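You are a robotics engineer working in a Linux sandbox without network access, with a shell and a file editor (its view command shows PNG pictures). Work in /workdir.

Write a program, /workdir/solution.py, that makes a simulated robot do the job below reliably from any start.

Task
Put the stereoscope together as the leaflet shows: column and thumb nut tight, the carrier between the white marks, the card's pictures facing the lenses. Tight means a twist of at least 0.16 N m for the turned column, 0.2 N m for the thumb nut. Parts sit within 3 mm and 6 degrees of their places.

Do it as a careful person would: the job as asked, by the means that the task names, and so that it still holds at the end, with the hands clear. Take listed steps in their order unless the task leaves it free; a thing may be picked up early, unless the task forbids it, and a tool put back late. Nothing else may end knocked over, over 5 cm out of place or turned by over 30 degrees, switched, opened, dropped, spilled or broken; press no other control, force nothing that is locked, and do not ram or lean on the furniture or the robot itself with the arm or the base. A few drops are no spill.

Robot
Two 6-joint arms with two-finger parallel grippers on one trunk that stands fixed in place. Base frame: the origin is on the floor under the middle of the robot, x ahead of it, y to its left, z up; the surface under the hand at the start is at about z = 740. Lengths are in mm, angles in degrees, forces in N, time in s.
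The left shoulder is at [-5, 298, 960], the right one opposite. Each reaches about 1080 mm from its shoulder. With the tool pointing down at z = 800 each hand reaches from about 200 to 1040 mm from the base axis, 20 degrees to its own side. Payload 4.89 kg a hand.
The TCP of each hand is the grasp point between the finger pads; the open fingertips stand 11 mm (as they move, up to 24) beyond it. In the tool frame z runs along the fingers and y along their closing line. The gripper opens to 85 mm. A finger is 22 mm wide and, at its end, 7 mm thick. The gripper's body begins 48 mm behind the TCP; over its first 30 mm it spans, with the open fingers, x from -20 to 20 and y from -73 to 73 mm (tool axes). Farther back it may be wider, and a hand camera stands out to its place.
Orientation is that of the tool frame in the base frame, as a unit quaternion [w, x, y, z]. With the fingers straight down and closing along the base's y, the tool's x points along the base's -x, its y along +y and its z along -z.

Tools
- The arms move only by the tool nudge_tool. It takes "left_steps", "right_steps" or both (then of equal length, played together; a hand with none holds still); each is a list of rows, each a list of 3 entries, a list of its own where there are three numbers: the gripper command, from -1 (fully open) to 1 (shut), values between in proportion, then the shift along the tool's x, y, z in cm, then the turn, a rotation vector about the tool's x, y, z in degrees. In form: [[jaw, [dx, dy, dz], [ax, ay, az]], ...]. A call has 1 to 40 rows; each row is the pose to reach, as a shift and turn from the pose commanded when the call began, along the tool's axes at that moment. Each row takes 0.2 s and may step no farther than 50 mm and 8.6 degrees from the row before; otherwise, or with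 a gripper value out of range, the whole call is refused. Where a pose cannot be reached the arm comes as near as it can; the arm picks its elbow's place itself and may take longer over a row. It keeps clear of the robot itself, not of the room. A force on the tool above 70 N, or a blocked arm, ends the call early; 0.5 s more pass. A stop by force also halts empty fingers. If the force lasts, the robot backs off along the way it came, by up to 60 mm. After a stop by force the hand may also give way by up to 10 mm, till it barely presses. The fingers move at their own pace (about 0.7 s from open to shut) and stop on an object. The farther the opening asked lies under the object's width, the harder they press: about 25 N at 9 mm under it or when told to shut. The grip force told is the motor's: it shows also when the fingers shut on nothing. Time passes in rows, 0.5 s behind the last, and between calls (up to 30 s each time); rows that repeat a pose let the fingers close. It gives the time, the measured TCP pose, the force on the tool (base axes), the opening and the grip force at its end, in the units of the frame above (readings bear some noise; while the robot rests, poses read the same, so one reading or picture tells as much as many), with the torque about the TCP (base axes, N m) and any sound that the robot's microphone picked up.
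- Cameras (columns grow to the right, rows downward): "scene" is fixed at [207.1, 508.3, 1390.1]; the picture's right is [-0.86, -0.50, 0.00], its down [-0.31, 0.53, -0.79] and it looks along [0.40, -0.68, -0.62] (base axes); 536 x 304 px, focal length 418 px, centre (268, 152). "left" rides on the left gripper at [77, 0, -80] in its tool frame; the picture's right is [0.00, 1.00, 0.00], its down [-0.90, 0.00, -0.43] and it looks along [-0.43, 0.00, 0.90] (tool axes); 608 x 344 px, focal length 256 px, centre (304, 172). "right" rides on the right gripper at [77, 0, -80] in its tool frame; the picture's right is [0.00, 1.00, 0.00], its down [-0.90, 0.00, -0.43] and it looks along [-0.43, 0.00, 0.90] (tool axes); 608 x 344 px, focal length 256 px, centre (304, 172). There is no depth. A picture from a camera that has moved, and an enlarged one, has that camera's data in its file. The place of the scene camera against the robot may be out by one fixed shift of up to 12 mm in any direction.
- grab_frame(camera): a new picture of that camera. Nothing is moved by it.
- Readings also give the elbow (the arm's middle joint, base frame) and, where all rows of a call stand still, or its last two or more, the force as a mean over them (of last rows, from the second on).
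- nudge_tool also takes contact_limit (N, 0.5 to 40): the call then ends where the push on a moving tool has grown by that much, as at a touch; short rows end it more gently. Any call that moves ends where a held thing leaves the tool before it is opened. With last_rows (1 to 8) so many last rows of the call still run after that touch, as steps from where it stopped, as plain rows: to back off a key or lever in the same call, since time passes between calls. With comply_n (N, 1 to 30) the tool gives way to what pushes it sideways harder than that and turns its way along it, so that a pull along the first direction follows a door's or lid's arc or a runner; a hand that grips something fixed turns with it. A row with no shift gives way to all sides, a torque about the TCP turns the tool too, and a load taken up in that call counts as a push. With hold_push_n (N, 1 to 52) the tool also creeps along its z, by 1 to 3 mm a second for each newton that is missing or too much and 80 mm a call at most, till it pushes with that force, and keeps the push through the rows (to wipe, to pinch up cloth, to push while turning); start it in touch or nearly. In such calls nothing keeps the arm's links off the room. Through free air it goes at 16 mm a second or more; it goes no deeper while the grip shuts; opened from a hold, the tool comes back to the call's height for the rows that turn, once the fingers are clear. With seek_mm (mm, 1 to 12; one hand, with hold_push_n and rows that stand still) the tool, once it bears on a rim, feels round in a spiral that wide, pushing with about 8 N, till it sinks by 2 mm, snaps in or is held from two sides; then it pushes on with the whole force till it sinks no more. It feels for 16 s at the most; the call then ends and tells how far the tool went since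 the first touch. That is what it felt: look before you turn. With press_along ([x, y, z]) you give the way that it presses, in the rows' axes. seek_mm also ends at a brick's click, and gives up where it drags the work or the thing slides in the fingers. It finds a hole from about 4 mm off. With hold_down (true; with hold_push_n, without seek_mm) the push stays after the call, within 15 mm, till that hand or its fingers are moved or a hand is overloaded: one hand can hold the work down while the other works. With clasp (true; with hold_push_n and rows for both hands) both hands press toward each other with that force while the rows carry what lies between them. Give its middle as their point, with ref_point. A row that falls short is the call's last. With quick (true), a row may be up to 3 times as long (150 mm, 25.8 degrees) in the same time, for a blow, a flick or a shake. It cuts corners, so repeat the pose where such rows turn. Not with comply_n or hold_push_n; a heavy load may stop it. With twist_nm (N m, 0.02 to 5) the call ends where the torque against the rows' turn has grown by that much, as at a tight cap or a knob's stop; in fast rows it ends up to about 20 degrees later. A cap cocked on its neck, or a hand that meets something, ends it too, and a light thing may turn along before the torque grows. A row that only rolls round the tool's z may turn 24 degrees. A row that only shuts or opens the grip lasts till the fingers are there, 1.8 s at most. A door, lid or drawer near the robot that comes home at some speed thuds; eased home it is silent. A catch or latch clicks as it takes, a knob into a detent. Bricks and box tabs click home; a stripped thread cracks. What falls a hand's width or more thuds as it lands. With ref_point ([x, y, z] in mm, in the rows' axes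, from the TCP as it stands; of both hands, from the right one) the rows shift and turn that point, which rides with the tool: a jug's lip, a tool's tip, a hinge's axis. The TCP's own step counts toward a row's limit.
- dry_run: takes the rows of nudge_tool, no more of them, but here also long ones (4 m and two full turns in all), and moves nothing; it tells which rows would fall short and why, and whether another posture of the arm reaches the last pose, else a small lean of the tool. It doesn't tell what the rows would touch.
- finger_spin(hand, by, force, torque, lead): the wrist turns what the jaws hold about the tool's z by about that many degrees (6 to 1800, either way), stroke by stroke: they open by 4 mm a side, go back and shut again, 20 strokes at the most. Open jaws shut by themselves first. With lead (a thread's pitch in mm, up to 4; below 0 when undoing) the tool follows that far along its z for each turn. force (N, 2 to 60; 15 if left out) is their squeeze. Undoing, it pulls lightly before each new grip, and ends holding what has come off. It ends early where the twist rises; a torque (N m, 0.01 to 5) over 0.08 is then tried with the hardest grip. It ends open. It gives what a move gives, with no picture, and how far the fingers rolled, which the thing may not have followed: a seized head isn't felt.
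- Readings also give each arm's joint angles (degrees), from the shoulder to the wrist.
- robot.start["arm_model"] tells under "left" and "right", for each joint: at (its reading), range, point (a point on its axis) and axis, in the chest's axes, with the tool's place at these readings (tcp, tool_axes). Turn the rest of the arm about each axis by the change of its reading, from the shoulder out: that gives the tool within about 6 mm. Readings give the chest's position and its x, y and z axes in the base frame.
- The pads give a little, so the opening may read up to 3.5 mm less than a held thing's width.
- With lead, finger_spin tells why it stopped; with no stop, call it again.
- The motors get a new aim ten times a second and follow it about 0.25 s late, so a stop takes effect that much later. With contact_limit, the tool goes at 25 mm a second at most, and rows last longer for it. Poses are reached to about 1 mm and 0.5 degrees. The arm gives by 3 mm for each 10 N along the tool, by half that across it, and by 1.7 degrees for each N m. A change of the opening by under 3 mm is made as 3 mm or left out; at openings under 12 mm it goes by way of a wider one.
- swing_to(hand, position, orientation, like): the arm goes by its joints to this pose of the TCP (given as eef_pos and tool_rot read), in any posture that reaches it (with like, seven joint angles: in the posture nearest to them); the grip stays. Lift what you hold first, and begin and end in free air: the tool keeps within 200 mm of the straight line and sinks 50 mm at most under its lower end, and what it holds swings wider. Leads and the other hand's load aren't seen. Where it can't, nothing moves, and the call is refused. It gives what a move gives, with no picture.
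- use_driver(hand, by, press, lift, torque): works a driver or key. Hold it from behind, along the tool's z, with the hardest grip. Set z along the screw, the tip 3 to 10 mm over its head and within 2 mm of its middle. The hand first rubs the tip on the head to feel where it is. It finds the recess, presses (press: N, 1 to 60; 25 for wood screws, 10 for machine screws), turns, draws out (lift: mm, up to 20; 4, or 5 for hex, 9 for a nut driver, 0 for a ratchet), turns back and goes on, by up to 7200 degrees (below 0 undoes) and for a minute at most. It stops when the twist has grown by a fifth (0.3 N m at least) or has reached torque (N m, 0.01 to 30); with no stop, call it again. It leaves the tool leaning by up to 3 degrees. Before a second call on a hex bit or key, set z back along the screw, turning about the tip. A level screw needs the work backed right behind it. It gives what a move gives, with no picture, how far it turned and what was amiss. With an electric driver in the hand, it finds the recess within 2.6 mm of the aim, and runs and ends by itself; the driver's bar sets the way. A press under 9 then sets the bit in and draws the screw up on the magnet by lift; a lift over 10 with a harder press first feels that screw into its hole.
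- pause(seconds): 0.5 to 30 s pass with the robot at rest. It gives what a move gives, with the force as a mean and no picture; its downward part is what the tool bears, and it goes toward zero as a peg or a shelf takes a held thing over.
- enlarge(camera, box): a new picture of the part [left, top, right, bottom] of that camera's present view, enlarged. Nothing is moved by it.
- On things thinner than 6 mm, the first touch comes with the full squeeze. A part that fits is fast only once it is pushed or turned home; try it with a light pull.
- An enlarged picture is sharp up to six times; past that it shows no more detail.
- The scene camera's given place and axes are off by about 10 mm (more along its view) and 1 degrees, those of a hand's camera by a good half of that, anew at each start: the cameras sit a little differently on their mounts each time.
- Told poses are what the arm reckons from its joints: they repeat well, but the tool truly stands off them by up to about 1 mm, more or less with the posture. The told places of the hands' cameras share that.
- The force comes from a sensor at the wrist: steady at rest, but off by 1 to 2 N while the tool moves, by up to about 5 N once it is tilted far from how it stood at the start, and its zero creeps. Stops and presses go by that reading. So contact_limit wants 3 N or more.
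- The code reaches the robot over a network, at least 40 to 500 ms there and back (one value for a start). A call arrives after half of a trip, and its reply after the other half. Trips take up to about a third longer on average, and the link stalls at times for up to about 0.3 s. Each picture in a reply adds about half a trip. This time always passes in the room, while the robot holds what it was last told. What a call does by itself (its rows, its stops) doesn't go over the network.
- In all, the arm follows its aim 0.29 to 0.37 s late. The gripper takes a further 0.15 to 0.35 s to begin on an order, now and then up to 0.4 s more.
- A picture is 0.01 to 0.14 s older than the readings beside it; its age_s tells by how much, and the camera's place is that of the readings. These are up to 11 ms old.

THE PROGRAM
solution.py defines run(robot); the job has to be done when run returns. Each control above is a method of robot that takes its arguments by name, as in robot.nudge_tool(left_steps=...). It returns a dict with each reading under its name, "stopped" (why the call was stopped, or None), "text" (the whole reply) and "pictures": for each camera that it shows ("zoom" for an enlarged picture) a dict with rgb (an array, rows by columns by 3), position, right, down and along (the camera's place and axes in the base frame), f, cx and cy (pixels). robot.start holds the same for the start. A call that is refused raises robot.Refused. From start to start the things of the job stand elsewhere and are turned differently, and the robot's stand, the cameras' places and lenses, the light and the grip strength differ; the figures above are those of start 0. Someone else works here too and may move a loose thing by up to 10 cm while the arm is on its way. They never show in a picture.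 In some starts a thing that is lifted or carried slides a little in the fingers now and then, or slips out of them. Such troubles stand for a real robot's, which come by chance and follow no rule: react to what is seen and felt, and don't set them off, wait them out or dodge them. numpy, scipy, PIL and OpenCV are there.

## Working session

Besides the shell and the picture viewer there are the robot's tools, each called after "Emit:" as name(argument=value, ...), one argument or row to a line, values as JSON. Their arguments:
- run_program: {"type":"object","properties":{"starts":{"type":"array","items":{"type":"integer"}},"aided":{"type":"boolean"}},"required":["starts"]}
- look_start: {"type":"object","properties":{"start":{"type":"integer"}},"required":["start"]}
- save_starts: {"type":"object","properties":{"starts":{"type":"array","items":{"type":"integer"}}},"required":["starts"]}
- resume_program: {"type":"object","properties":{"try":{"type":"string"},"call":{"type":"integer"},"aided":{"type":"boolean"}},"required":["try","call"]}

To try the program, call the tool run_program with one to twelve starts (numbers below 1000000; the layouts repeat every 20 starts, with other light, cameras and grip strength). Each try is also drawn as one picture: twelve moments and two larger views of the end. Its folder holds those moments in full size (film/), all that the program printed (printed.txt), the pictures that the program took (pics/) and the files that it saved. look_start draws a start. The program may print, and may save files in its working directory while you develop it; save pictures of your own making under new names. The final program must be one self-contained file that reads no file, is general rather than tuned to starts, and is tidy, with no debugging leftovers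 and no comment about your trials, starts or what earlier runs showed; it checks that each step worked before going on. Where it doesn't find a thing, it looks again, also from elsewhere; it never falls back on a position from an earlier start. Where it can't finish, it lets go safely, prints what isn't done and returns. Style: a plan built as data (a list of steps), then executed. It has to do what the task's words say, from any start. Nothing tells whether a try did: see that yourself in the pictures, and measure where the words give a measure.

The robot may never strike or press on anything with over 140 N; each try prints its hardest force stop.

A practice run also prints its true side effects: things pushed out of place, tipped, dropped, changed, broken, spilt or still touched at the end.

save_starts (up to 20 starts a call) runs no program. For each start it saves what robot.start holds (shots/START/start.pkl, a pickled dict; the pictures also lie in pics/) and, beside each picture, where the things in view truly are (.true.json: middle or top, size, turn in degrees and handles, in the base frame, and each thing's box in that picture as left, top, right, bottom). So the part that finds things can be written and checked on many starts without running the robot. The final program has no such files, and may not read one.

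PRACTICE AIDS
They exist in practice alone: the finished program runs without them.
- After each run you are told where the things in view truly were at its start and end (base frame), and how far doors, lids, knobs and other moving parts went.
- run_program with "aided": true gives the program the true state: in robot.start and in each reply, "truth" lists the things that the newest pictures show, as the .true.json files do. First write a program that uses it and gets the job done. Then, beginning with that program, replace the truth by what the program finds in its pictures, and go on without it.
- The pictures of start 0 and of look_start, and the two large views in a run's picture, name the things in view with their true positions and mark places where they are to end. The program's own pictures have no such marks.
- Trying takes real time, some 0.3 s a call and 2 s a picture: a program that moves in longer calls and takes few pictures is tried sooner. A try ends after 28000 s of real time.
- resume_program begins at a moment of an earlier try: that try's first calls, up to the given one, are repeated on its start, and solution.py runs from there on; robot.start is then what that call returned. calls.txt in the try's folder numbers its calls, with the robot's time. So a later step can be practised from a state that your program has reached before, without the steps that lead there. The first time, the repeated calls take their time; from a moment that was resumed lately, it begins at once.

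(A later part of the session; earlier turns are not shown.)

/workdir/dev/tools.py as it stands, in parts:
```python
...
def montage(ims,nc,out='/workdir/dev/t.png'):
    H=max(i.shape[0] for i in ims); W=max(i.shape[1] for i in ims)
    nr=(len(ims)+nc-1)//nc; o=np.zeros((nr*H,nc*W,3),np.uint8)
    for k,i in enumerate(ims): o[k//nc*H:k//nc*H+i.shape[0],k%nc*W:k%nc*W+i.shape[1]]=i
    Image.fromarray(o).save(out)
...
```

```bash
cd /workdir; cat dev/src/40_room.py dev/src/50_job.py
```

```text
# ----------------------------------------------------------------------------------------------------------------
# Planning: free ways, grips and viewpoints
# ----------------------------------------------------------------------------------------------------------------

def raised(pose, height):
    return shift(z=height) @ pose


def approach_width(hold):
    return round(hold.width + 14)


@functools.cache
def load_balls(shape):
    points = np.vstack([shape.corners[::1 + len(shape.corners) // 120], shape.skin[::1 + len(shape.skin) // 150]])
    return np.c_[points, np.zeros(len(points))]


@dataclass
class Grasp:
    """How an arm takes a part (the part then lying at start), and the pose in which it is to leave it."""
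    arm: Arm
    hold: Hold
    tool: np.ndarray
    start: np.ndarray
    end: np.ndarray
    cost: float


class Room:
    """What stands on the table, and where the arms may go."""
    HOVER = 70.0

    def __init__(self, arms):
        self.arms, self.bodies, self.wall = arms, {}, -570.0

    def others(self, *left_out):
        busy = list(left_out) + [arm.held for arm in self.arms]
        return [body for body in self.bodies.values() if not any(body is b for b in busy)]

    def clearance(self, balls, bodies):
        middle = (balls[:, :3].min(0) + balls[:, :3].max(0)) / 2
        radius = (norm(balls[:, :3] - middle, axis=1) + balls[:, 3]).max() + 40
        return min([(balls[:, 2] - balls[:, 3]).min() - TABLE, (balls[:, 1] - balls[:, 3]).min() - self.wall - 8]
                   + [b.clearance(balls) for b in bodies if norm(b.middle - middle) < radius + b.shape.radius])

    def room_at(self, arm, pose, opening, bodies, load=None):
        """How much room there is round an arm, its hand and its load (balls in the tool frame) at a pose."""
        links = arm.links(pose)
        if links is None:
            return -100.0
        least = min(self.clearance(links, bodies) - 3,
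                    self.clearance(placed(pose, hand_balls(round(opening))), bodies))
        return least if load is None else min(least, self.clearance(placed(pose, load), bodies))

    def route(self, arm, goal, start=None):
        """Poses that lead the arm and what it holds to the goal, or None."""
        start = arm.pose if start is None else start
        bodies, opening = self.others(), arm.opening
        load = None if arm.held is None else placed(arm.grip, load_balls(arm.held.shape))
        other = self.arms[1 - self.arms.index(arm)]
        still = placed(other.pose, hand_balls(85)[hand_balls(85)[:, 3] > 6])
        still = still if other.links(other.pose) is None else np.vstack([still, other.links(other.pose)])

        def room(pose):
            least = self.room_at(arm, pose, opening, bodies, load)
            if least > -100:
                moving = np.vstack([arm.links(pose), placed(pose, np.array([(0, 0, -30, 80), (60, 0, -90, 60)]))])
                least = min(least, (cdist(moving[:, :3], still[:, :3]) - moving[:, 3:] - still[:, 3]).min() - 10)
            return least

        def above(pose, height):
            pose = raised(pose, max(0.0, height - pose[2, 3]))
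            inward = unit((arm.base - pose[:3, 3]) * (1, 1, 0))
            return next((p for p in (shift(*inward * d) @ pose for d in range(0, 200, 20)) if arm.links(p) is not None),
                        pose)

        ends = [min(15.0, room(pose)) - 1.5 for pose in (start, goal)]
        top = max(start[2, 3], goal[2, 3])
        centre = arm.rolled(np.array([560, arm.base[1] * 0.45, 1120]), -UP, (arm.roll(start) + arm.roll(goal)) / 2)
        detours = [[]] + [[above(start, top + h), above(goal, top + h)] for h in (0, 40, 90, 150, 220)]
        detours += [[above(start, h), centre, above(goal, h)] for h in (top + 40, 1060, 1130)]
        for detour, least in itertools.product(detours, (13.5,)):
            corners = [start] + detour + [goal]
            legs = [(a, b) for a, b in zip(corners, corners[1:]) if max(gap(a, b)) > 0.5] or [(start, goal)]
            checks = (pose for a, b in legs for pose in arm.swing(a, b, 16, 6))
            if all(room(pose) >= min([least] + [end for end, at in zip(ends, (start, goal))
                                                if norm(at[:2, 3] - pose[:2, 3]) < 80]) for pose in checks):
                return [pose for a, b in legs for pose in arm.swing(a, b, *((44, 14) if load is None else (36, 7))) + [b]]
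        return None

    def handling_cost(self, arm, hold, tool, part, pose, rise, bodies):
        """The cost of gripping or releasing a part at a pose and moving it up from there, or None if that won't go."""
        at = pose @ tool
        lean, slant = angle(at[:3, 2], -UP), abs(at[2, 1])
        if lean > 62 or slant > 0.35 or any(arm.links(raised(at, h)) is None for h in (0, rise)):
            return None
        opening = approach_width(hold)
        away = at @ shift(z=-self.HOVER)
        least = self.room_at(arm, at, hold.width, bodies)
        for pose_there, width, near in ((at, opening, bodies + [replace(part, pose=pose)]), (away, opening, bodies),
                                        (at @ shift(z=-self.HOVER / 2), opening, bodies),
                                        (raised(at, rise), hold.width, bodies)):
            if least < 1.4:
                return None
            least = min(least, self.room_at(arm, pose_there, width, near))
        if least < 1.4:
            return None
        return lean / 60 + 3 * slant + (abs(arm.roll(at)) / 200) ** 2 + max(0.0, 5 - least) / 20

    def grasp(self, part, ends, rise, bodies, fitting=True, start=None):
        """The best way to bring a part from where it lies to one of the poses in ends, or None."""
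        start = part.pose if start is None else start
        turns = likenesses(part.kind)
        options = [(hold.cost + abs(lean) / 60 + (arm.side == 'left') * 0.3, arm, hold, lean, flip)
                   for arm in self.arms for hold in HOLDS[part.kind] if hold.fitting or not fitting
                   for lean in hold.leans for flip in (SIDES if len(turns) == 1 else [1])]
        best = None
        for cost, arm, hold, lean, flip in sorted(options, key=lambda option: option[0]):
            if best and cost > best.cost - 0.3:
                break
            tool, chosen = hold.tool(lean, flip), []
            for poses, lift in (([start], 40.0), (ends, rise)):
                rated = [(self.handling_cost(arm, hold, tool, part, p @ t, lift, bodies), p @ t)
                         for p in poses for t in turns]
                rated = [r for r in rated if r[0] is not None]
                if not rated:
                    break
                chosen.append(min(rated, key=lambda r: r[0]))
            else:
                total = cost + chosen[0][0] + chosen[1][0]
                if not best or total < best.cost:
                    best = Grasp(arm, hold, tool, chosen[0][1], chosen[1][1], total)
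        return best

    def viewpoints(self, arm, points, earlier=()):
        """Tool poses from which the arm's camera sees the points well and from a new side, the best first."""
        middle = (points.min(0) + points.max(0)) / 2
        distance = max(210.0, 1.5 * norm(points - middle, axis=1).max())
        bodies, rated = self.others(), []
        for bearing, lean, extra in itertools.product(range(0, 360, 30), (0, -20, 16), (0, 80)):
            axes = turn(z=bearing) @ DOWN @ turn(y=lean)
            along = (axes @ CAMERA)[:3, 2]
            eye = middle - along * (distance + extra)
            pose = shift(*(eye - (axes @ CAMERA)[:3, 3])) @ axes
            if arm.links(pose) is not None:
                novelty = min([min(angle(along, middle - (tool @ CAMERA)[:3, 3]), 45) / 75
                               + min(gap(tool, pose)[1], 120) / 200 for tool in earlier] + [1.2])
                effort = abs(arm.roll(pose) - arm.roll(arm.pose)) / 400 + abs(lean) / 100 + extra / 200
                rated.append((effort - novelty + 2 * hidden(points, eye, bodies).mean(), pose))
        load = None if arm.held is None else placed(arm.grip, load_balls(arm.held.shape))
        for _, pose in sorted(rated, key=lambda r: r[0]):
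            if self.room_at(arm, pose, arm.opening, bodies, load) > 15:
                yield pose
# ----------------------------------------------------------------------------------------------------------------
# The work
# ----------------------------------------------------------------------------------------------------------------

STANDING = (5, 5, 0.6, 0.15, 0.15, 5)
LEANING = (5, 5, 0.6, 2, 2, 5)
MOUNTED = (5, 5, 1.0, 0.5, 0.5, 5)
FREE = (5, 5, 5, 4, 4, 5)
IN_HAND = (3, 0.4, 3, 0.8, 4, 0.8)
PARKED = dict(left=shift(380, 380, 1130) @ DOWN, right=shift(380, -360, 1130) @ DOWN)


def sights(body, near=None, radius=45.0):
    """Points just off a body's upper skin: all over it, or round a place."""
    shape = body.shape
    points, normals = apply(body.pose, shape.skin + shape.skin_normals), shape.skin_normals @ body.pose[2, :3]
    keep = (normals > -0.5) & (near is None or norm(points[:, :2] - near[:2], axis=1) < radius)
    return points[keep][::1 + keep.sum() // 120]


class Bench:
    """Looking, moving, taking and setting down."""

    def __init__(self, robot):
        self.link = Link(robot)
        self.right, self.left = Arm(self.link, 'right'), Arm(self.link, 'left')
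        self.room = Room([self.right, self.left])
        self.bodies = self.room.bodies
        self.pad_views = dict(left=[], right=[])

    def park(self, arm):
        if gap(arm.pose, PARKED[arm.side])[0] > 20:
            self.follow(arm, self.room.route(arm, PARKED[arm.side]))

    def follow(self, arm, route):
        if route is None:
            raise Trouble(f'there is no free way for the {arm.side} arm')
        reply = arm.play(route + route[-1:], quick=arm.held is None)
        if reply['stopped']:
            raise Trouble(f'the {arm.side} arm was stopped: {reply["stopped"]}')
        if gap(arm.pose, route[-1])[0] > 6:
            raise Trouble(f'the {arm.side} arm fell short')

    def travel(self, arm, goal):
        self.park(self.left if arm is self.right else self.right)
        self.follow(arm, self.room.route(arm, goal))

    def picture(self, arm, points=None, margin=8.0):
        """A view of the points from where the hand is."""
        if points is not None:
            points = np.vstack([points + (a * margin, b * margin, 0) for a in SIDES for b in SIDES])
        view = arm.picture(list(self.bodies.values()), points)
        if arm.held is not None:
            arm.held.pose = view.tool @ arm.grip
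            view.screens = [replace(body) if body is arm.held else body for body in view.screens]
        return view

    def calibrate(self, arm):
        """Finds how the camera sits, from the finger pads at two openings."""
        for opening in (30, 70):
            arm.set_fingers(opening)
            pads = Body(pad_shape(arm.opening), arm.pose)
            view = arm.picture([], apply(pads.pose, np.vstack([pads.shape.corners + (0, s * 12, s * 8) for s in SIDES])))
            view = view.from_tool()
            view.screens = []
            self.pad_views[arm.side].append(Guess(replace(pads, pose=np.eye(4)), [view], (0.02, 0.05, 0.05, 0.02, 0.02, 0.02)))
        return fit(self.pad_views[arm.side], (14, 10, 7, 5, 3, 2, 1.5, 1, 0.7), arm.mount)

    def look_round(self, arm, points, count, earlier=()):
        """Views of the points from that many sides, other than those of the earlier tool poses."""
        views = []
        self.park(self.left if arm is self.right else self.right)
        for _ in range(count):
            poses = self.room.viewpoints(arm, points, list(earlier) + [view.tool for view in views])
            routes = (self.room.route(arm, pose) for pose in itertools.islice(poses, 8))
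            self.follow(arm, next((route for route in routes if route), None))
            views.append(self.picture(arm, points, margin=12))
        return views

    def locate(self, body, views, spread=STANDING, reach=6.0):
        """Fits a body that is expected within reach of its pose; returns the share of its outline that was found."""
        guess = Guess(body, views, spread)
        if reach > 3:
            guess.search(reach, 0 if TURNS.get(body.kind, 1) > 2 and body.pose[2, 2] > 0.9
                         else min(10.0, reach / body.shape.radius / DEGREE))
        return fit([guess], (2.0, 1.2, 0.8))[0]

    def fit_in_hand(self, arm, view, start, reach=2.0):
        """The pose in the hand that a view shows for the held part, and the share of its outline that was found."""
        part, view = replace(arm.held, pose=start.copy()), view.from_tool()
        view.screens = view.screens[-1:]
        guess = Guess(part, [view], IN_HAND, shift(z=fingertip(arm.opening) - 6))
        if reach > 3:
            guess.search(reach, 8, (0, 2, 4))
        share = fit([guess], (2.0, 1.2, 0.8))[0]
        return part.pose, share

    def check_grip(self, arm, view):
        """Compares the held part with how it looked when it was taken, and follows it if it has slid."""
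        seen, share = self.fit_in_hand(arm, view, arm.seen)
        if share < 0.8 * arm.share:
            seen, share = max((seen, share), self.fit_in_hand(arm, view, arm.seen, 10), key=lambda r: r[1])
        if share < 0.5 * arm.share:
            return print('   LOW SHARE in hand')
        distance, twist = gap(seen, arm.seen)
        print('   grip change', to_vector(inv(arm.seen) @ seen), round(share, 2))
        if distance > 1.0 or twist > 1.0:
            arm.grip, arm.seen = seen @ inv(arm.seen) @ arm.grip, seen

    def take(self, part, grasp):
        arm, opening = grasp.arm, approach_width(grasp.hold)
        part.pose = grasp.start
        spread = LEANING if part.kind in ('lens', 'card') else STANDING
        views = self.look_round(arm, sights(part), 1, [part.pose @ grasp.tool])
        self.locate(part, views, spread)
        self.travel(arm, part.pose @ grasp.tool @ shift(z=-Room.HOVER))
        arm.set_fingers(opening)
        views.append(self.picture(arm, sights(part)))
        self.locate(part, views, spread, 2)
        goal = part.pose @ grasp.tool
        arm.play(between(arm.pose, goal @ shift(z=-20), 8) + between(goal @ shift(z=-20), goal, 2.5) + [goal], contact_limit=5)
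        arm.settle(goal)
        views.append(self.picture(arm, sights(part)))
        self.locate(part, views, spread, 2)
        arm.set_fingers(0)
        view = self.picture(arm, sights(part))
        miss = to_vector(inv(part.pose @ grasp.tool) @ view.tool)
        print('   took', part.kind, 'opening', arm.opening, 'miss', miss, 'force', arm.force)
        arm.held, arm.grip = part, inv(grasp.tool @ from_vector(miss * (1, 0, 1, 0, 1, 0)))
        arm.seen, arm.share = self.fit_in_hand(arm, view, arm.grip)
        arm.slide(raised(arm.pose, 40), step=8)

    def release(self, arm, hold):
        arm.held.pose = arm.pose @ arm.grip
        arm.set_fingers(approach_width(hold))
        arm.held = None
        arm.slide(arm.pose @ shift(z=-Room.HOVER))

    def lower(self, arm, seat, depth):
        """Lowers the held part by depth onto its seat, until it touches; returns how far above the seat it is."""
        start = raised(seat, depth + 2.5) @ inv(arm.grip)
        arm.slide(start, 4)
        arm.settle(start, arm.grip)
        middle = np.linspace(depth - 5, 3, int(max(0, np.ceil((depth - 8) / 2.2))))
        heights = np.r_[np.arange(depth + 1.5, depth - 4.5, -1), middle, np.arange(2, -4, -1)]
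        heights = np.minimum.accumulate(heights)
        before = arm.pose
        arm.play([raised(start, h - depth - 2.5) for h in heights], contact_limit=3.5)
        print('   lowered', to_vector(inv(seat) @ arm.pose @ arm.grip), 'from', to_vector(inv(seat) @ before @ arm.grip)[:3])
        return (arm.pose @ arm.grip)[2, 3] - seat[2, 3]

    def feel(self, arm, seat):
        """Feels round for the way in."""
        arm.play([arm.pose] * 2, hold_push_n=6, seek_mm=3, press_along=(-UP @ arm.pose[:3, :3]).tolist())
        print('   felt', to_vector(inv(seat) @ arm.pose @ arm.grip))
        return (arm.pose @ arm.grip)[2, 3] - seat[2, 3]

    def screw(self, arm, hold, seat, twist, rolls):
        """Turns the held part clockwise, stroke by stroke, until it takes the twist."""
        axis, zero, turned = (arm.pose @ arm.grip)[:2, 3], arm.twist, 0.0
        centre = apply(inv(arm.pose), np.r_[axis, arm.pose[2, 3]])
        height, lowest = (arm.pose @ arm.grip)[2, 3] - seat[2, 3], (seat @ hold.tool(0, 1))[2, 3]

        def stroke(by, pace, **options):
            count = int(np.ceil(abs(by) / pace))
            return arm.send([(0, 0, 0, 0, 0, by * i / count) for i in range(1, count + 1)], ref_point=centre.tolist(), **options)

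        for _ in range(12):
            start = arm.roll(arm.pose)
            reply = stroke(rolls[1] - start, 23.5 if height > 2.2 else 12, hold_push_n=8, twist_nm=0.14)
            while reply['stopped'] and arm.twist - zero < twist + 0.12 and arm.roll(arm.pose) < rolls[1]:
                stroke(5, 2.5, hold_push_n=12)
            turned += arm.roll(arm.pose) - start
            height = max(0.0, height - (arm.roll(arm.pose) - start) / 360 * 1.25)
            print('   turned', turned, 'twist', arm.twist - zero, 'z', arm.pose[2, 3], 'height', height)
            if arm.twist - zero >= twist + 0.12:
                return
            arm.aim, by = hold.width + 9, rolls[0] - arm.roll(arm.pose)
            count, rise = int(np.ceil(abs(by) / 23.5)), (inv(arm.commanded) @ arm.pose)[2, 3]
            arm.send([np.zeros(6)] + [(0, 0, rise, 0, 0, by * i / count) for i in range(count + 1)])
            zero, centre = arm.twist, np.zeros(3)
            arm.play([arm.rolled(np.r_[axis, lowest + height], -UP, arm.roll(arm.pose))] * 2, 0)
        raise Trouble('it does not get tight')
```

```bash
cd /workdir; for f in e6.py harness.py mk.py r1.py log.sh tools.py; do echo "=== $f"; cat dev/$f; done
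```

```text
=== e6.py
def aided_survey(b,robot):
    truth={}
    def note():
        for t in b.link.readings.get('truth',[]): truth[(t['name'],tuple(t['centre']))]=t
    note(); pics=[]
    b.park(b.left); R=b.right
    b.travel(R,shift(430,-380,1090)@DOWN); print(b.calibrate(R),to_vector(R.mount.pose))
    for x,y in ((430,-380),(700,-380),(700,-150),(640,80),(430,80),(430,-150)):
        b.travel(R,shift(x,y,1090)@DOWN@turn(y=0 if x<500 else 12))
        r=b.link.call('grab_frame',camera='right'); note(); pics.append(dict(r['pictures']['right'],opening=R.opening,tcp=R.pose[:3,3]))
    pickle.dump(dict(start=robot.start,pics=pics,mount=R.mount.pose,truth=list(truth.values())),open('survey.pkl','wb'))
    b.bodies.update(aided_bodies(truth.values()))
    if 'leaflet' not in b.bodies: b.bodies['leaflet']=Body(SHAPES['leaflet'],shift(950,-230,740),'leaflet')
def choose_heading(b):
    best=[]
    for h in range(0,360,30):
        bodies={k:replace(v) for k,v in b.bodies.items()}; total=0
        for st in PLAN:
            part=bodies[st.part]; seat=seat_of(bodies,st,h)
            g=b.room.grasp(part,[seat],st.depth+12,[v for v in bodies.values() if v is not part])
            total+=g.cost if g and g.arm is b.right else 10
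            part.pose=seat
        best.append((round(total,2),h))
    print(sorted(best)); return min(best)[1]
def seat_of(bodies,st,h):
    seat=bodies[st.base].pose@shift(*st.seat)
    return shift(*seat[:3,3])@turn(z=h) if st.part=='rail' else seat
def do_step(b,st,h,error=(0,0)):
    R=b.right; part,base=b.bodies[st.part],b.bodies[st.base]
    print('=====',st.part,'t',b.link.readings['time_s'],'call',COUNT[1])
    spot=seat_of(b.bodies,st,h)[:3,3]
    pts=sights(base,spot,70 if st.base in('foot','board') else 110 if st.base=='carrier' else 50)
    bviews=b.look_round(R,pts,3 if st.base=='foot' else 2)
    spread=STANDING if st.base=='foot' else MOUNTED
    if st.part=='hood': Guess(base,bviews,spread,base.pose).search(20,12)
    if b.locate(base,bviews,spread)<0.4: raise Trouble('base lost')
    if st.base=='foot':
        print(fit(b.pad_views['right']+[Guess(base,bviews,STANDING)],(1.5,1,.7),R.mount),to_vector(R.mount.pose),base.pose[:3,3])
    seat=seat_of(b.bodies,st,h)
    g=b.room.grasp(part,[seat],st.depth+12,b.room.others(part)); print(g.cost,g.arm.side,g.hold.point,g.hold.reach,'lean',angle(g.tool[:3,2],-UP))
    b.take(part,g)
    rel=inv(base.pose)@g.end
    if st.twist:
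        rel=inv(base.pose)@R.rolled((g.end@g.tool)[:3,3],-UP,-160)@inv(g.tool)
    b.travel(R,raised(base.pose@rel,st.depth+14)@inv(R.grip))
    part.pose=R.pose@R.grip
    v=b.picture(R,np.vstack([sights(part,None if st.part!='rail' else spot,70),sights(base,spot,30)]))
    b.check_grip(R,v)
    old=base.pose.copy(); b.locate(base,bviews+[v],spread,2)
    seat=shift(*(base.pose@rel)[:3,3])@turn(z=heading((base.pose@rel)[:3,0]))@shift(*error)
    snapshot(b,'hover_'+st.part,h=h,seat=seat,hold=HOLDS[part.kind].index(g.hold))
    finish_step(b,st,seat,g.hold)
def finish_step(b,st,seat,hold):
    R=b.right; part,base=b.bodies[st.part],b.bodies[st.base]
    left=b.lower(R,seat,st.depth)
    allowed=st.depth-2.5 if st.twist else 2.5
    if left>allowed:
        left=b.feel(R,seat)
        if left>allowed: raise Trouble('not in')
    if st.twist: b.screw(R,hold,seat,st.twist,(-160,160))
    b.release(R,hold)
    if st.twist: part.pose=seat
    v=b.picture(R,sights(part)); b.locate(part,[v],MOUNTED,2)
    print('   truth',[(t['name'],t['centre'],t['yaw'],t['tilt']) for t in b.link.readings.get('truth',[]) if NAMES.get(t['name']) in (part.kind,base.kind)])
def run(robot):
    b=Bench(robot)
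    aided_survey(b,robot)
    t=time.time(); h=choose_heading(b); print('heading',h,time.time()-t)
    for st in PLAN:
        snapshot(b,'before_'+st.part,h=h)
        do_step(b,st,h)
=== harness.py

# ---- development harness ----
import pickle, time, os
from PIL import Image
np.set_printoptions(precision=2,suppress=True,linewidth=170)
NAMES={'leaflet':'leaflet','iron foot':'foot','slide rail':'rail','eye hood':'hood','lens board':'board','framed lens':'lens','dividing fin':'fin','card carrier':'carrier','stereo card':'card','turned column':'column','thumb nut':'nut','slotted holder':'holder'}
def truebody(t):
    k=NAMES[t['name']]; s=SHAPES[k]
    T=shift(*t['centre'])@turn(z=t['yaw']+(90 if k in('holder','leaflet') else 0))
    if t['tilt']>45 and k=='column': T=T@turn(y=t['tilt'])
    return Body(s,T@shift(*-s.middle),k)
def aided_bodies(truth):
    out={}
    for t in sorted(truth,key=lambda t:-t['centre'][1]):
        if t['name'] in NAMES:
            b=truebody(t); out[b.kind if b.kind!='lens' else 'lens 2' if 'lens 1' in out else 'lens 1']=b
    return out
def overlay(view,bodies,label=''):
    im=(255*(view.rgb/255.)**0.7).astype(np.uint8)
    for b in bodies:
        t=Trace(view,b,1.0)
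        if not t.count: continue
        m,tr=t.match(np.zeros(t.count),max(.5,1/t.scale))
        for p,w in zip(t.pixels,tr/t.weight):
            cv2.circle(im,tuple(int(round(v*16)) for v in p),12,(0,255,0) if w>.4 else (255,0,255),-1,cv2.LINE_AA,4)
    im=im[::-1,::-1].copy(); cv2.putText(im,label,(3,14),0,0.5,(255,255,0),1)
    return im
_fit=fit; COUNT=[0,0]
def fit(guesses,reaches=(3.0,1.5,1.0),mount=None):
    r=_fit(guesses,reaches,mount)
    if len(guesses)==1 and guesses[0].views and QUIET[0]==0:
        g=guesses[0]; COUNT[0]+=1
        d=to_vector(inv(g.axes)@g.body.pose@inv(g.pose)@g.axes)
        print(f'  fit#{COUNT[0]} {g.body.kind} n={len(g.views)} share={r[0]:.2f} d={d} at={g.body.pose[:3,3]} yaw={heading(g.body.pose[:3,0]):.1f} tilt={angle(g.body.pose[:3,2],UP):.1f}')
        Image.fromarray(overlay(g.views[-1],[g.body],f'{COUNT[0]} {g.body.kind} {r[0]:.2f}')).save(f'fit{COUNT[0]:03d}.jpg',quality=90)
    return r
QUIET=[0]
_call=Link.call
def _logged(self,control,**k):
    r=_call(self,control,**k); COUNT[1]+=1
    if control not in('enlarge','grab_frame'):
        side='left' if 'left_steps' in k or k.get('hand')=='left' else 'right'
        opt={a:b for a,b in k.items() if not a.endswith('_steps')}
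        if True:
            extra=[l for l in r['text'].split('\n') if not l.startswith(('left_','right_','chest','time_s','left joints','right joints'))]
            print(f"  call{COUNT[1]} t={r['time_s']} {control} {opt} pos={r[side+'_eef_pos']} {'miss='+str(to_vector(inv(GOAL[0])@Arm(self,side).pose)) if GOAL[0] is not None else ''} F={r[side+'_wrist_force']} T={r[side+'_ft_torque']} o={r[side+'_opening']} | {r['stopped']} | {extra}")
    GOAL[0]=None
    return r
Link.call=_logged
GOAL=[None]; _play=Arm.play
def _lplay(self,poses,*a,**k):
    GOAL[0]=poses[-1]; return _play(self,poses,*a,**k)
Arm.play=_lplay
_picture=Arm.picture
def _lpic(self,*a,**k):
    v=_picture(self,*a,**k); TCPS[COUNT[1]]=(self.side,v.tool,self.opening,v.mount.pose); pickle.dump(TCPS,open('tcps.pkl','wb')); return v
TCPS={}; Arm.picture=_lpic
def snapshot(b,label,**extra):
    st=dict(bodies={k:(v.kind,v.pose) for k,v in b.bodies.items()},wall=b.room.wall,count=list(COUNT),extra=extra,
        arms={a.side:dict(mount=a.mount.pose,aim=a.aim,grip=a.grip,seen=getattr(a,'seen',None),share=getattr(a,'share',None),held=[k for k,v in b.bodies.items() if v is a.held]) for a in b.room.arms})
    pickle.dump(st,open(f'state_{COUNT[1]:03d}_{label.replace(" ","")}.pkl','wb'))
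def restore(robot,cls,blob):
    st=pickle.loads(blob)
    robot.start=dict(st['start'],**{k:v for k,v in robot.start.items() if k!='pictures'})
    b=cls(robot); COUNT[:]=st['count']; b.room.wall=st['wall']
    b.bodies.update({k:Body(SHAPES[kind],pose,kind) for k,(kind,pose) in st['bodies'].items()})
    for a in b.room.arms:
        s=st['arms'][a.side]; a.mount.pose,a.aim,a.grip,a.seen,a.share=s['mount'],s['aim'],s['grip'],s['seen'],s['share']; a.held=b.bodies[s['held'][0]] if s['held'] else None
    return b,st['extra']
=== mk.py
# mk.py experiment.py [state.pkl]  -> solution.py
import sys,glob,pickle,numpy as np
s=''.join(open(f).read() for f in sorted(glob.glob('/workdir/dev/src/[0-9]*.py')))+open('/workdir/dev/harness.py').read()
for a in sys.argv[1:]:
    if a.endswith('.py'): s+=open(a).read()
    else:
        st=pickle.load(open(a,'rb'))
        s0=pickle.load(open('/workdir/shots/0/start.pkl','rb'))
        start=pickle.load(open(a.rsplit('/',1)[0]+'/survey.pkl','rb'))['start'] if 'start' not in st else st['start']
        st['start']=dict(arm_model=start['arm_model'],pictures={k:dict(v,rgb=np.zeros(v['rgb'].shape[:2]+(0,),np.uint8)) for k,v in start['pictures'].items()})
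        s+=f'\nBLOB={pickle.dumps(st)!r}\n'
open('/workdir/solution.py','w').write(s); compile(s,'s','exec')
=== r1.py
def run(robot):
    b,ex=restore(robot,Bench,BLOB); R=b.right; st=PLAN[2]
    finish_step(b,st,ex['seat'],HOLDS['nut'][ex['hold']])
    for st in PLAN[3:]:
        snapshot(b,'before_'+st.part,h=ex['h'])
        do_step(b,st,ex['h'])
=== log.sh
#!/bin/bash
sed -e "s/| \[.*//" -e "s/stopped in row \([0-9]*\) (right hand): /STOP \1 /" -e "s/; the commanded.*//" -e "s/, 'ref_point'[^]]*]//" -e "s/, 'press_along'[^]]*]//" -e "s/the force on the tool changed by as much as was asked/contact/" -e 's/nudge_tool //' -e 's/ | None *$//' "$1/printed.txt" | grep -v "{'quick'" | cut -c1-170
=== tools.py
import glob,pickle,json,sys,os
from PIL import Image
src=''.join(open(f).read() for f in sorted(glob.glob('/workdir/dev/src/[0-9]*.py')))
exec(compile(src,'/workdir/dev/_all.py','exec')); open('/workdir/dev/_all.py','w').write(src)
np.set_printoptions(precision=2,suppress=True,linewidth=170)
def overlay(view,bodies,up=1,label=''):
    im=(255*(view.rgb/255.)**0.7).astype(np.uint8); im=cv2.resize(im,None,fx=up,fy=up,interpolation=cv2.INTER_CUBIC) if up!=1 else im.copy()
    for b in bodies:
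        t=Trace(view,b,1.0)
        if not t.count: continue
        m,tr=t.match(np.zeros(t.count),max(.5,1/t.scale))
        for p,w in zip(t.pixels,tr/t.weight):
            cv2.circle(im,tuple(int(round(v*16)) for v in (p+.5)*up-.5),12,(0,255,0) if w>.4 else (255,0,255),-1,cv2.LINE_AA,4)
    cv2.putText(im,label,(3,14),0,0.5,(255,255,0),1)
    return im
def montage(ims,nc,out='/workdir/dev/t.png'):
    H=max(i.shape[0] for i in ims); W=max(i.shape[1] for i in ims)
    nr=(len(ims)+nc-1)//nc; o=np.zeros((nr*H,nc*W,3),np.uint8)
    for k,i in enumerate(ims): o[k//nc*H:k//nc*H+i.shape[0],k%nc*W:k%nc*W+i.shape[1]]=i
    Image.fromarray(o).save(out)
NAMES={'iron foot':'foot','slide rail':'rail','eye hood':'hood','lens board':'board','framed lens':'lens','dividing fin':'fin','card carrier':'carrier','stereo card':'card','turned column':'column','thumb nut':'nut','slotted holder':'holder'}
def truebody(t):
    k=NAMES[t['name']]; s=SHAPES[k]
    T=shift(*t['centre'])@turn(z=t['yaw']+(90 if k=='holder' else 0))
    if t['tilt']>45 and k=='column': T=T@turn(y=t['tilt'])
    return Body(s,T@shift(*-s.middle),kind=k)
def truths(s):
    T={}
    for c in ('scene','right','left'):
        for t in json.load(open(f'/workdir/shots/{s%20}/pics/000_{c}.true.json'))['things']:
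            if t['name'] in NAMES: T[(t['name'],tuple(t['centre']))]=t
    out={}
    for k in sorted(T,reverse=True):
        b=truebody(T[k]); out[b.kind if b.kind not in out else b.kind+'2']=b
    return out
```

```bash
cd /workdir; cat dev/fake.py; ls runs; ls shots/0 shots/0/pics
```

```text
"""Kinematic stand-in for the robot (development only). usage: fake.py layout [options]"""
import sys,os,pickle,json,runpy,time,glob
import numpy as np, cv2
from scipy.spatial.transform import Rotation
G={}; exec(compile(''.join(open(f).read() for f in sorted(glob.glob('/workdir/dev/src/[12]*.py'))),'fakesrc','exec'),G); globals().update({k:v for k,v in G.items() if not k.startswith('__')})
NAMES={'leaflet':'leaflet','iron foot':'foot','slide rail':'rail','eye hood':'hood','lens board':'board','framed lens':'lens','dividing fin':'fin','card carrier':'carrier','stereo card':'card','turned column':'column','thumb nut':'nut','slotted holder':'holder'}
BACK={v:k for k,v in NAMES.items()}
COL=dict(wood=(85,48,32),brass=(150,112,40),iron=(52,48,48),steel=(190,190,190),tin=(205,200,195),felt=(95,25,28),card=(170,125,70),beech=(160,120,75),paper=(190,185,170),pad=(28,28,28))
def layout(s):
    T={}
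    for f in glob.glob(f'/workdir/shots/{s%20}/pics/000_*.true.json'):
        for t in json.load(open(f))['things']: T[(t['name'],tuple(t['centre']))]=t
    f=f'/workdir/dev/truth{s%20}.json'
    if os.path.exists(f):
        for t in json.load(open(f)): T[(t['name'],tuple(t['centre']))]=t
    out=[]
    for t in T.values():
        if t['name'] in NAMES:
            k=NAMES[t['name']]; sh=SHAPES[k]; P=shift(*t['centre'])@turn(z=t['yaw']+(90 if k in('holder','leaflet') else 0))
            if t['tilt']>45: P=P@turn(y=t['tilt'])
            P=P@shift(*-sh.middle); low=apply(P,sh.corners)[:,2].min()
            out.append(Body(sh,shift(z=(746 if k in('lens','card') else 740)-low)@P,k))
    ks=[b.kind for b in out]
    if 'holder' not in ks: out.append(Body(SHAPES['holder'],out[ks.index('card')].pose@shift(-35,0,-6),'holder'))
    if 'leaflet' not in ks:
        r=out[ks.index('rail')].pose[:3,3]; out.append(Body(SHAPES['leaflet'],shift(max(r[0]+45,870),-230,740),'leaflet'))
    return out
class Fake:
    class Refused(Exception): pass
    def __init__(s,n,events=()):
        s.rng=np.random.default_rng(n); s.bodies=layout(n); st=pickle.load(open(f'/workdir/shots/{n%20}/start.pkl','rb'))
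        s.wall={4:-625,6:-625,5:-675,17:-675}.get(n%20,-575); s.t=0; s.calls=0; s.pics=0; s.events=list(events); s.fixed={}; s.turned={}; s.warn=set()
        s.start=st; link=Link(s); s.arms={k:Arm(link,k) for k in('left','right')}
        s.pose={k:a.pose for k,a in s.arms.items()}; s.open=dict(left=85.,right=85.); s.held=dict(left=None,right=None); s.grip={}; s.tz=0
        s.mount={k:from_vector(s.rng.normal(size=6)*[3,3,3,.3,.3,.3]) for k in s.pose}
        pics={k:s.render(k) for k in s.pose}; s.start=dict(st,**s.reply()); s.start['pictures']=dict(st['pictures'],**pics)
    def reply(s,stopped=None,**k):
        s.calls+=1; s.t+=0.5; r=dict(stopped=stopped,text=str(stopped or ''),time_s=round(s.t,1),pictures={})
        for a,p in s.pose.items():
            x,y,z,w=Rotation.from_matrix(p[:3,:3]).as_quat()
            r.update({a+'_eef_pos':p[:3,3].round(1).tolist(),a+'_tool_rot':np.round([w,x,y,z],3).tolist(),a+'_opening':round(s.open[a],1),a+'_wrist_force':[0,0,0],a+'_ft_torque':[0,0,s.tz]})
        r['truth']=[dict(name=BACK[b.kind],centre=b.middle.round().tolist(),tilt=round(angle(b.pose[:3,2],UP)),yaw=round(heading(b.pose[:3,1])-90-(90 if b.kind in('holder','leaflet') else 0))) for b in s.bodies]
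        r.update(k); return r
    def render(s,side,box=None):
        p0=s.start['pictures'][side]; f,c=p0['f'],np.array([304.,172.])
        if box: z=608/(box[2]-box[0]); f,c=f*z,(c-box[:2])*z
        told=s.pose[side]@CAMERA; cam=told@s.mount[side]; back=inv(cam); S=2
        im=np.zeros((344*S,608*S,3),np.uint8); im[:]=(112,114,116)
        def draw(pts,col):
            L=apply(back,pts)
            if (L[:,2]<5).any():
                out=[]
                for a,b in zip(L,np.roll(L,-1,0)):
                    if a[2]>=5: out.append(a)
                    if (a[2]>=5)!=(b[2]>=5): out.append(a+(b-a)*(5-a[2])/(b[2]-a[2]))
                if len(out)<3: return
                L=np.array(out)
            px=np.clip((c+f*L[:,:2]/L[:,2:])*S-.5,-1e5,1e5); cv2.fillConvexPoly(im,np.rint(px*16).astype(np.int32),tuple(map(float,col)),8,4)
        draw(np.array([(0,s.wall,740),(1400,s.wall,740),(1400,s.wall,1800),(0,s.wall,1800)]),(120,138,112))
        items=[]; h=s.open[side]/2; tip=fingertip(2*h)
        fingers=Body(type('S',(),dict(pieces=[p for p in pad_pieces(h,tip)])),s.pose[side])
        for b in s.bodies+[fingers]:
            eye=apply(inv(b.pose),cam[:3,3])
            for p in b.shape.pieces:
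                top=apply(b.pose,p.points)[:,2]
                items.append(((round(top.min()/2)+(999 if b is s.held[side] else 0),-norm(p.middle-eye)) if b is not fingers else (top.min()/2+(0 if s.held[side] is not None else 99),0),b,p,eye))
        for _,b,p,eye in sorted(items,key=lambda i:i[0]):
            for t,n in zip(p.triangles,p.normals):
                if n@(eye-t[0])>0:
                    col=np.array(COL[p.material],float)
                    if p.material=='card' and n[0]>0.5: col=np.array([60.,60,60])
                    draw(apply(b.pose,t),np.clip(col*(0.8+0.38*(b.pose[:3,:3]@n)@unit(np.array([-.4,.3,.8]))),0,255))
            if b.kind=='rail' and p is b.shape.pieces[0] and eye[2]>12:
                for x in(80,120): draw(apply(b.pose,[(x-1,-15,12),(x+1,-15,12),(x+1,15,12),(x-1,15,12)]),(230,230,230))
                draw(apply(b.pose,circle(4.5,12)),(20,15,10))
        im=cv2.resize(im,(608,344),interpolation=cv2.INTER_AREA).astype(float)+s.rng.normal(0,2,(344,608,3)); s.pics+=1
        return dict(rgb=np.clip(im,0,255).astype(np.uint8),position=told[:3,3].tolist(),right=told[:3,0].tolist(),down=told[:3,1].tolist(),along=told[:3,2].tolist(),f=f,cx=c[0],cy=c[1])
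    def grab_frame(s,camera): return s.reply(pictures={camera:s.render(camera)})
    def enlarge(s,camera,box):
        assert 0<=box[0]<box[2]<=608 and 0<=box[1]<box[3]<=344,box
        return s.reply(pictures={'zoom':s.render(camera,box)})
    def pause(s,seconds): s.t+=seconds; return s.reply()
    def seats(s,part):
        for st in PLAN:
            if st.part.split()[0]==part.kind:
                for b in s.bodies:
                    if b.kind==st.base: yield st,b,b.pose@shift(*st.seat)
    def floor(s,part,pose,slack=1.0):
        """how far the part is above what stops it"""
        for st,b,seat in s.seats(part):
            d=norm((pose-seat)[:2,3]); h=pose[2,3]-seat[2,3]
            if d<12 and -20<h<st.depth+30 and pose[2,2]>.98:
                if d>slack and h>st.depth-1.6: return h-st.depth,None
                return h-(max(0,3.6-s.turned.get(part.kind,0)/288) if st.twist else 0),(st,b,seat)
        return apply(pose,part.shape.corners)[:,2].min()-740,None
    def say(s,m):
        if m not in s.warn: s.warn.add(m); print('FAKE:',m,'call',s.calls)
    def nudge_tool(s,left_steps=None,right_steps=None,contact_limit=None,quick=False,hold_push_n=None,seek_mm=None,twist_nm=None,ref_point=(0,0,0),press_along=None,**k):
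        side='left' if left_steps else 'right'; rows=left_steps or right_steps; json.dumps(rows); assert not k,k
        if not 1<=len(rows)<=40: raise s.Refused('rows')
        o=s.pose[side]; ref=shift(*ref_point); poses=[o@ref@from_vector(np.r_[np.array(r[1])*10,r[2]])@inv(ref) for r in rows]
        for a,b,r in zip([o]+poses,poses,rows):
            v=to_vector(inv(a)@b); m=3 if quick else 1
            if norm(v[:3])>50*m or norm(v[3:])>(max(24,8.6*m) if norm(v[3:5])<.01 else 8.6*m) or abs(r[0])>1: raise s.Refused(f'step {v}')
        stopped=None; s.t+=0.5; drop=0
        for p,r in zip(poses,rows):
            s.t+=0.2; part=s.held[side]; p=shift(z=-drop)@p; was=s.pose[side]
            if abs(s.arms[side].roll(p))>175: s.say('roll limit'); break
            if part is not None:
                h,on=s.floor(part,p@s.grip[side],4 if seek_mm else 3 if hold_push_n else 1)
                if on and (h<on[0].depth-2 or seek_mm):
                    d=(on[2]-p@s.grip[side])[:2,3]; p=shift(*d)@p
                if hold_push_n and on and on[0].twist:
                    dz=to_vector(inv(was)@p)[5]; s.turned[part.kind]=s.turned.get(part.kind,0)+dz; s.tz=round(.03+max(0,s.turned[part.kind]-1037)*.013,2)
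                    if twist_nm and s.tz>twist_nm: stopped='the torque grew by the amount asked'
                if h<0 or hold_push_n:
                    p=shift(z=-h)@p; drop+=h
                    if contact_limit: stopped='the force on the tool changed by as much as was asked'
                    elif h<-2 and not hold_push_n: s.say(f'{part.kind} pressed by {h:.1f}')
                part.pose=p@s.grip[side]
                for b in s.bodies:
                    if b is not part and not(on or any(b is q for _,q,_ in s.seats(part))) and b.kind!='holder' and norm(b.middle-part.middle)<b.shape.radius+part.shape.radius:
                        if b.shape.distance(apply(inv(b.pose)@part.pose,part.shape.skin[::7])).min()<-.7: s.say(f'{part.kind} hits {b.kind}')
            s.pose[side]=p; want=42.5*(1-r[0])
            if abs(want-s.open[side])>1: s.fingers(side,want)
            balls=placed(p,hand_balls(round(s.open[side]))); L=s.arms[side].links(p)
            if L is None: s.say('beyond the joints')
            else: balls=np.vstack([balls,L])
            if (balls[:,2]-balls[:,3]).min()<739.5: s.say('hand hits table')
            if (balls[:,1]-balls[:,3]).min()<s.wall: s.say('arm hits wall')
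            for b in s.bodies:
                if b is not s.held[side] and b.clearance(balls)<-1.2:
                    s.say(f'hand hits {b.kind}')
                    if contact_limit: stopped='the force on the tool changed by as much as was asked'
            for e in list(s.events):
                m=e(s,side)
                if m: s.events.remove(e); stopped=m if isinstance(m,str) else stopped
            if stopped: break
        if seek_mm: stopped='it sank and bears again'; s.t+=3
        if not stopped and s.held[side] is None: s.pose[side]=s.pose[side]@from_vector(s.rng.normal(size=6)*[.25,.25,.2,.03,.03,.03])
        return s.reply(stopped)
    def fingers(s,side,want):
        p=s.pose[side]; part=s.held[side]
        if part is not None:
            if want>s.open[side]:
                s.held[side]=None; s.open[side]=want; s.tz=0; s.t+=1; h,on=s.floor(part,part.pose,3)
                if h>6: s.say(f'{part.kind} let go {h:.0f} above its rest')
                part.pose=shift(z=-h)@part.pose
                if on: part.pose=shift(*on[2][:2,3],part.pose[2,3])@turn(z=heading(part.pose[:3,0])); s.fixed[id(part)]=on[0].part
            return
        s.t+=1
        if want<s.open[side]:
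            tip=fingertip(min(s.open[side],want+20))
            for b in s.bodies:
                q=apply(inv(p)@b.pose,np.vstack([b.shape.skin,b.shape.at])); q=q[(abs(q[:,0])<11)&(q[:,2]<tip)&(q[:,2]>tip-37)&(abs(q[:,1])<s.open[side]/2+.5)]
                if len(q)>3 and np.ptp(q[:,1])>want:
                    b.pose=p@shift(y=-(q[:,1].max()+q[:,1].min())/2)@inv(p)@b.pose
                    s.held[side],s.grip[side],s.open[side]=b,inv(p)@b.pose,max(.5,np.ptp(q[:,1])-1); s.fixed.pop(id(b),0); return
        s.open[side]=want
def pad_pieces(h,tip):
    for sd in SIDES:
        yield Piece([(a*x,sd*y,z) for a in SIDES for y in (h+.1,h+6.9) for x,z in [(10.85,tip-37),(10.85,tip-3),(9.95,tip-.9),(7.85,tip)]],'pad')
if __name__=='__main__':
    os.makedirs(f'/tmp/fake{sys.argv[1]}',exist_ok=True); os.chdir(f'/tmp/fake{sys.argv[1]}')
    ev=[]
    if len(sys.argv)>3:
        exec(open('/workdir/dev/events.py').read()); ev=[eval(a) for a in sys.argv[3:]]
    r=Fake(int(sys.argv[1]),ev); t=time.time()
    try: runpy.run_path(sys.argv[2])['run'](r)
    finally: print('FAKE END',sys.argv[1],'placed',len(r.fixed),'sim',round(r.t),'calls',r.calls,'pics',r.pics,'cpu',round(time.time()-t),sorted(r.warn))
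002_start1
003_start0
004_start0
005_start0
006_start0
007_start0
007_start1
008_start1
009_start1
010_start1
011_start1
012_start1
013_start1
014_start1
015_start1
016_start1
017_start1
018_start1
019_start1
020_start1
shots/0:
pics
start.pkl

shots/0/pics:
000_left.json
000_left.png
000_left.true.json
000_right.json
000_right.png
000_right.true.json
000_scene.json
000_scene.png
000_scene.true.json
```

```bash
cd /workdir; cat > /tmp/a.py <<'E'
exec(open('/workdir/dev/tools.py').read())
d=pickle.load(open('/workdir/runs/015_start1/survey.pkl','rb'))
print(d.keys(), d['pics'][0].keys())
montage([p['rgb'][::-1,::-1] for p in d['pics']]+[d['start']['pictures']['scene']['rgb'],d['start']['pictures']['left']['rgb'][::-1,::-1]],2)
for t in d['truth']: print(t['name'],t['centre'],t['size'],t['yaw'])
E
python3 /tmp/a.py
```

```text
dict_keys(['start', 'pics', 'mount', 'truth']) dict_keys(['position', 'right', 'down', 'along', 'f', 'cx', 'cy', 'age_s', 'rgb', 'opening'])
iron foot [572.0, -172.0, 759.0] [120.0, 120.0, 38.0] -26.0
slide rail [912.0, -205.0, 751.0] [300.0, 32.0, 22.0] -90.0
eye hood [574.0, 179.0, 771.0] [47.0, 122.0, 62.0] 109.0
lens board [798.0, -88.0, 777.0] [21.0, 120.0, 74.0] -51.0
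framed lens [737.0, -399.0, 779.0] [6.0, 34.0, 66.0] -11.0
framed lens [719.0, -487.0, 779.0] [6.0, 34.0, 66.0] -11.0
dividing fin [748.0, -218.0, 770.0] [38.0, 18.0, 60.0] 87.0
card carrier [827.0, 80.0, 769.0] [38.0, 192.0, 58.0] -27.0
stereo card [797.0, -457.0, 790.0] [2.0, 178.0, 89.0] -11.0
turned column [632.0, -306.0, 799.0] [37.0, 37.0, 118.0] -74.0
thumb nut [534.0, -302.0, 747.0] [27.0, 27.0, 14.0] -98.0
new wheel [655.0, 325.0, 764.0] [60.0, 60.0, 25.0] -90.0
peg board [730.0, 325.0, 752.0] [90.0, 210.0, 24.0] -90.0
corroded wheel [805.0, 325.0, 764.0] [60.0, 60.0, 25.0] -90.0
slotted holder [763.0, -450.0, 748.0] [196.0, 104.0, 16.0] -101.0
leaflet [1050.0, -244.0, 873.0] [420.0, 193.0, 265.0] -91.0
```

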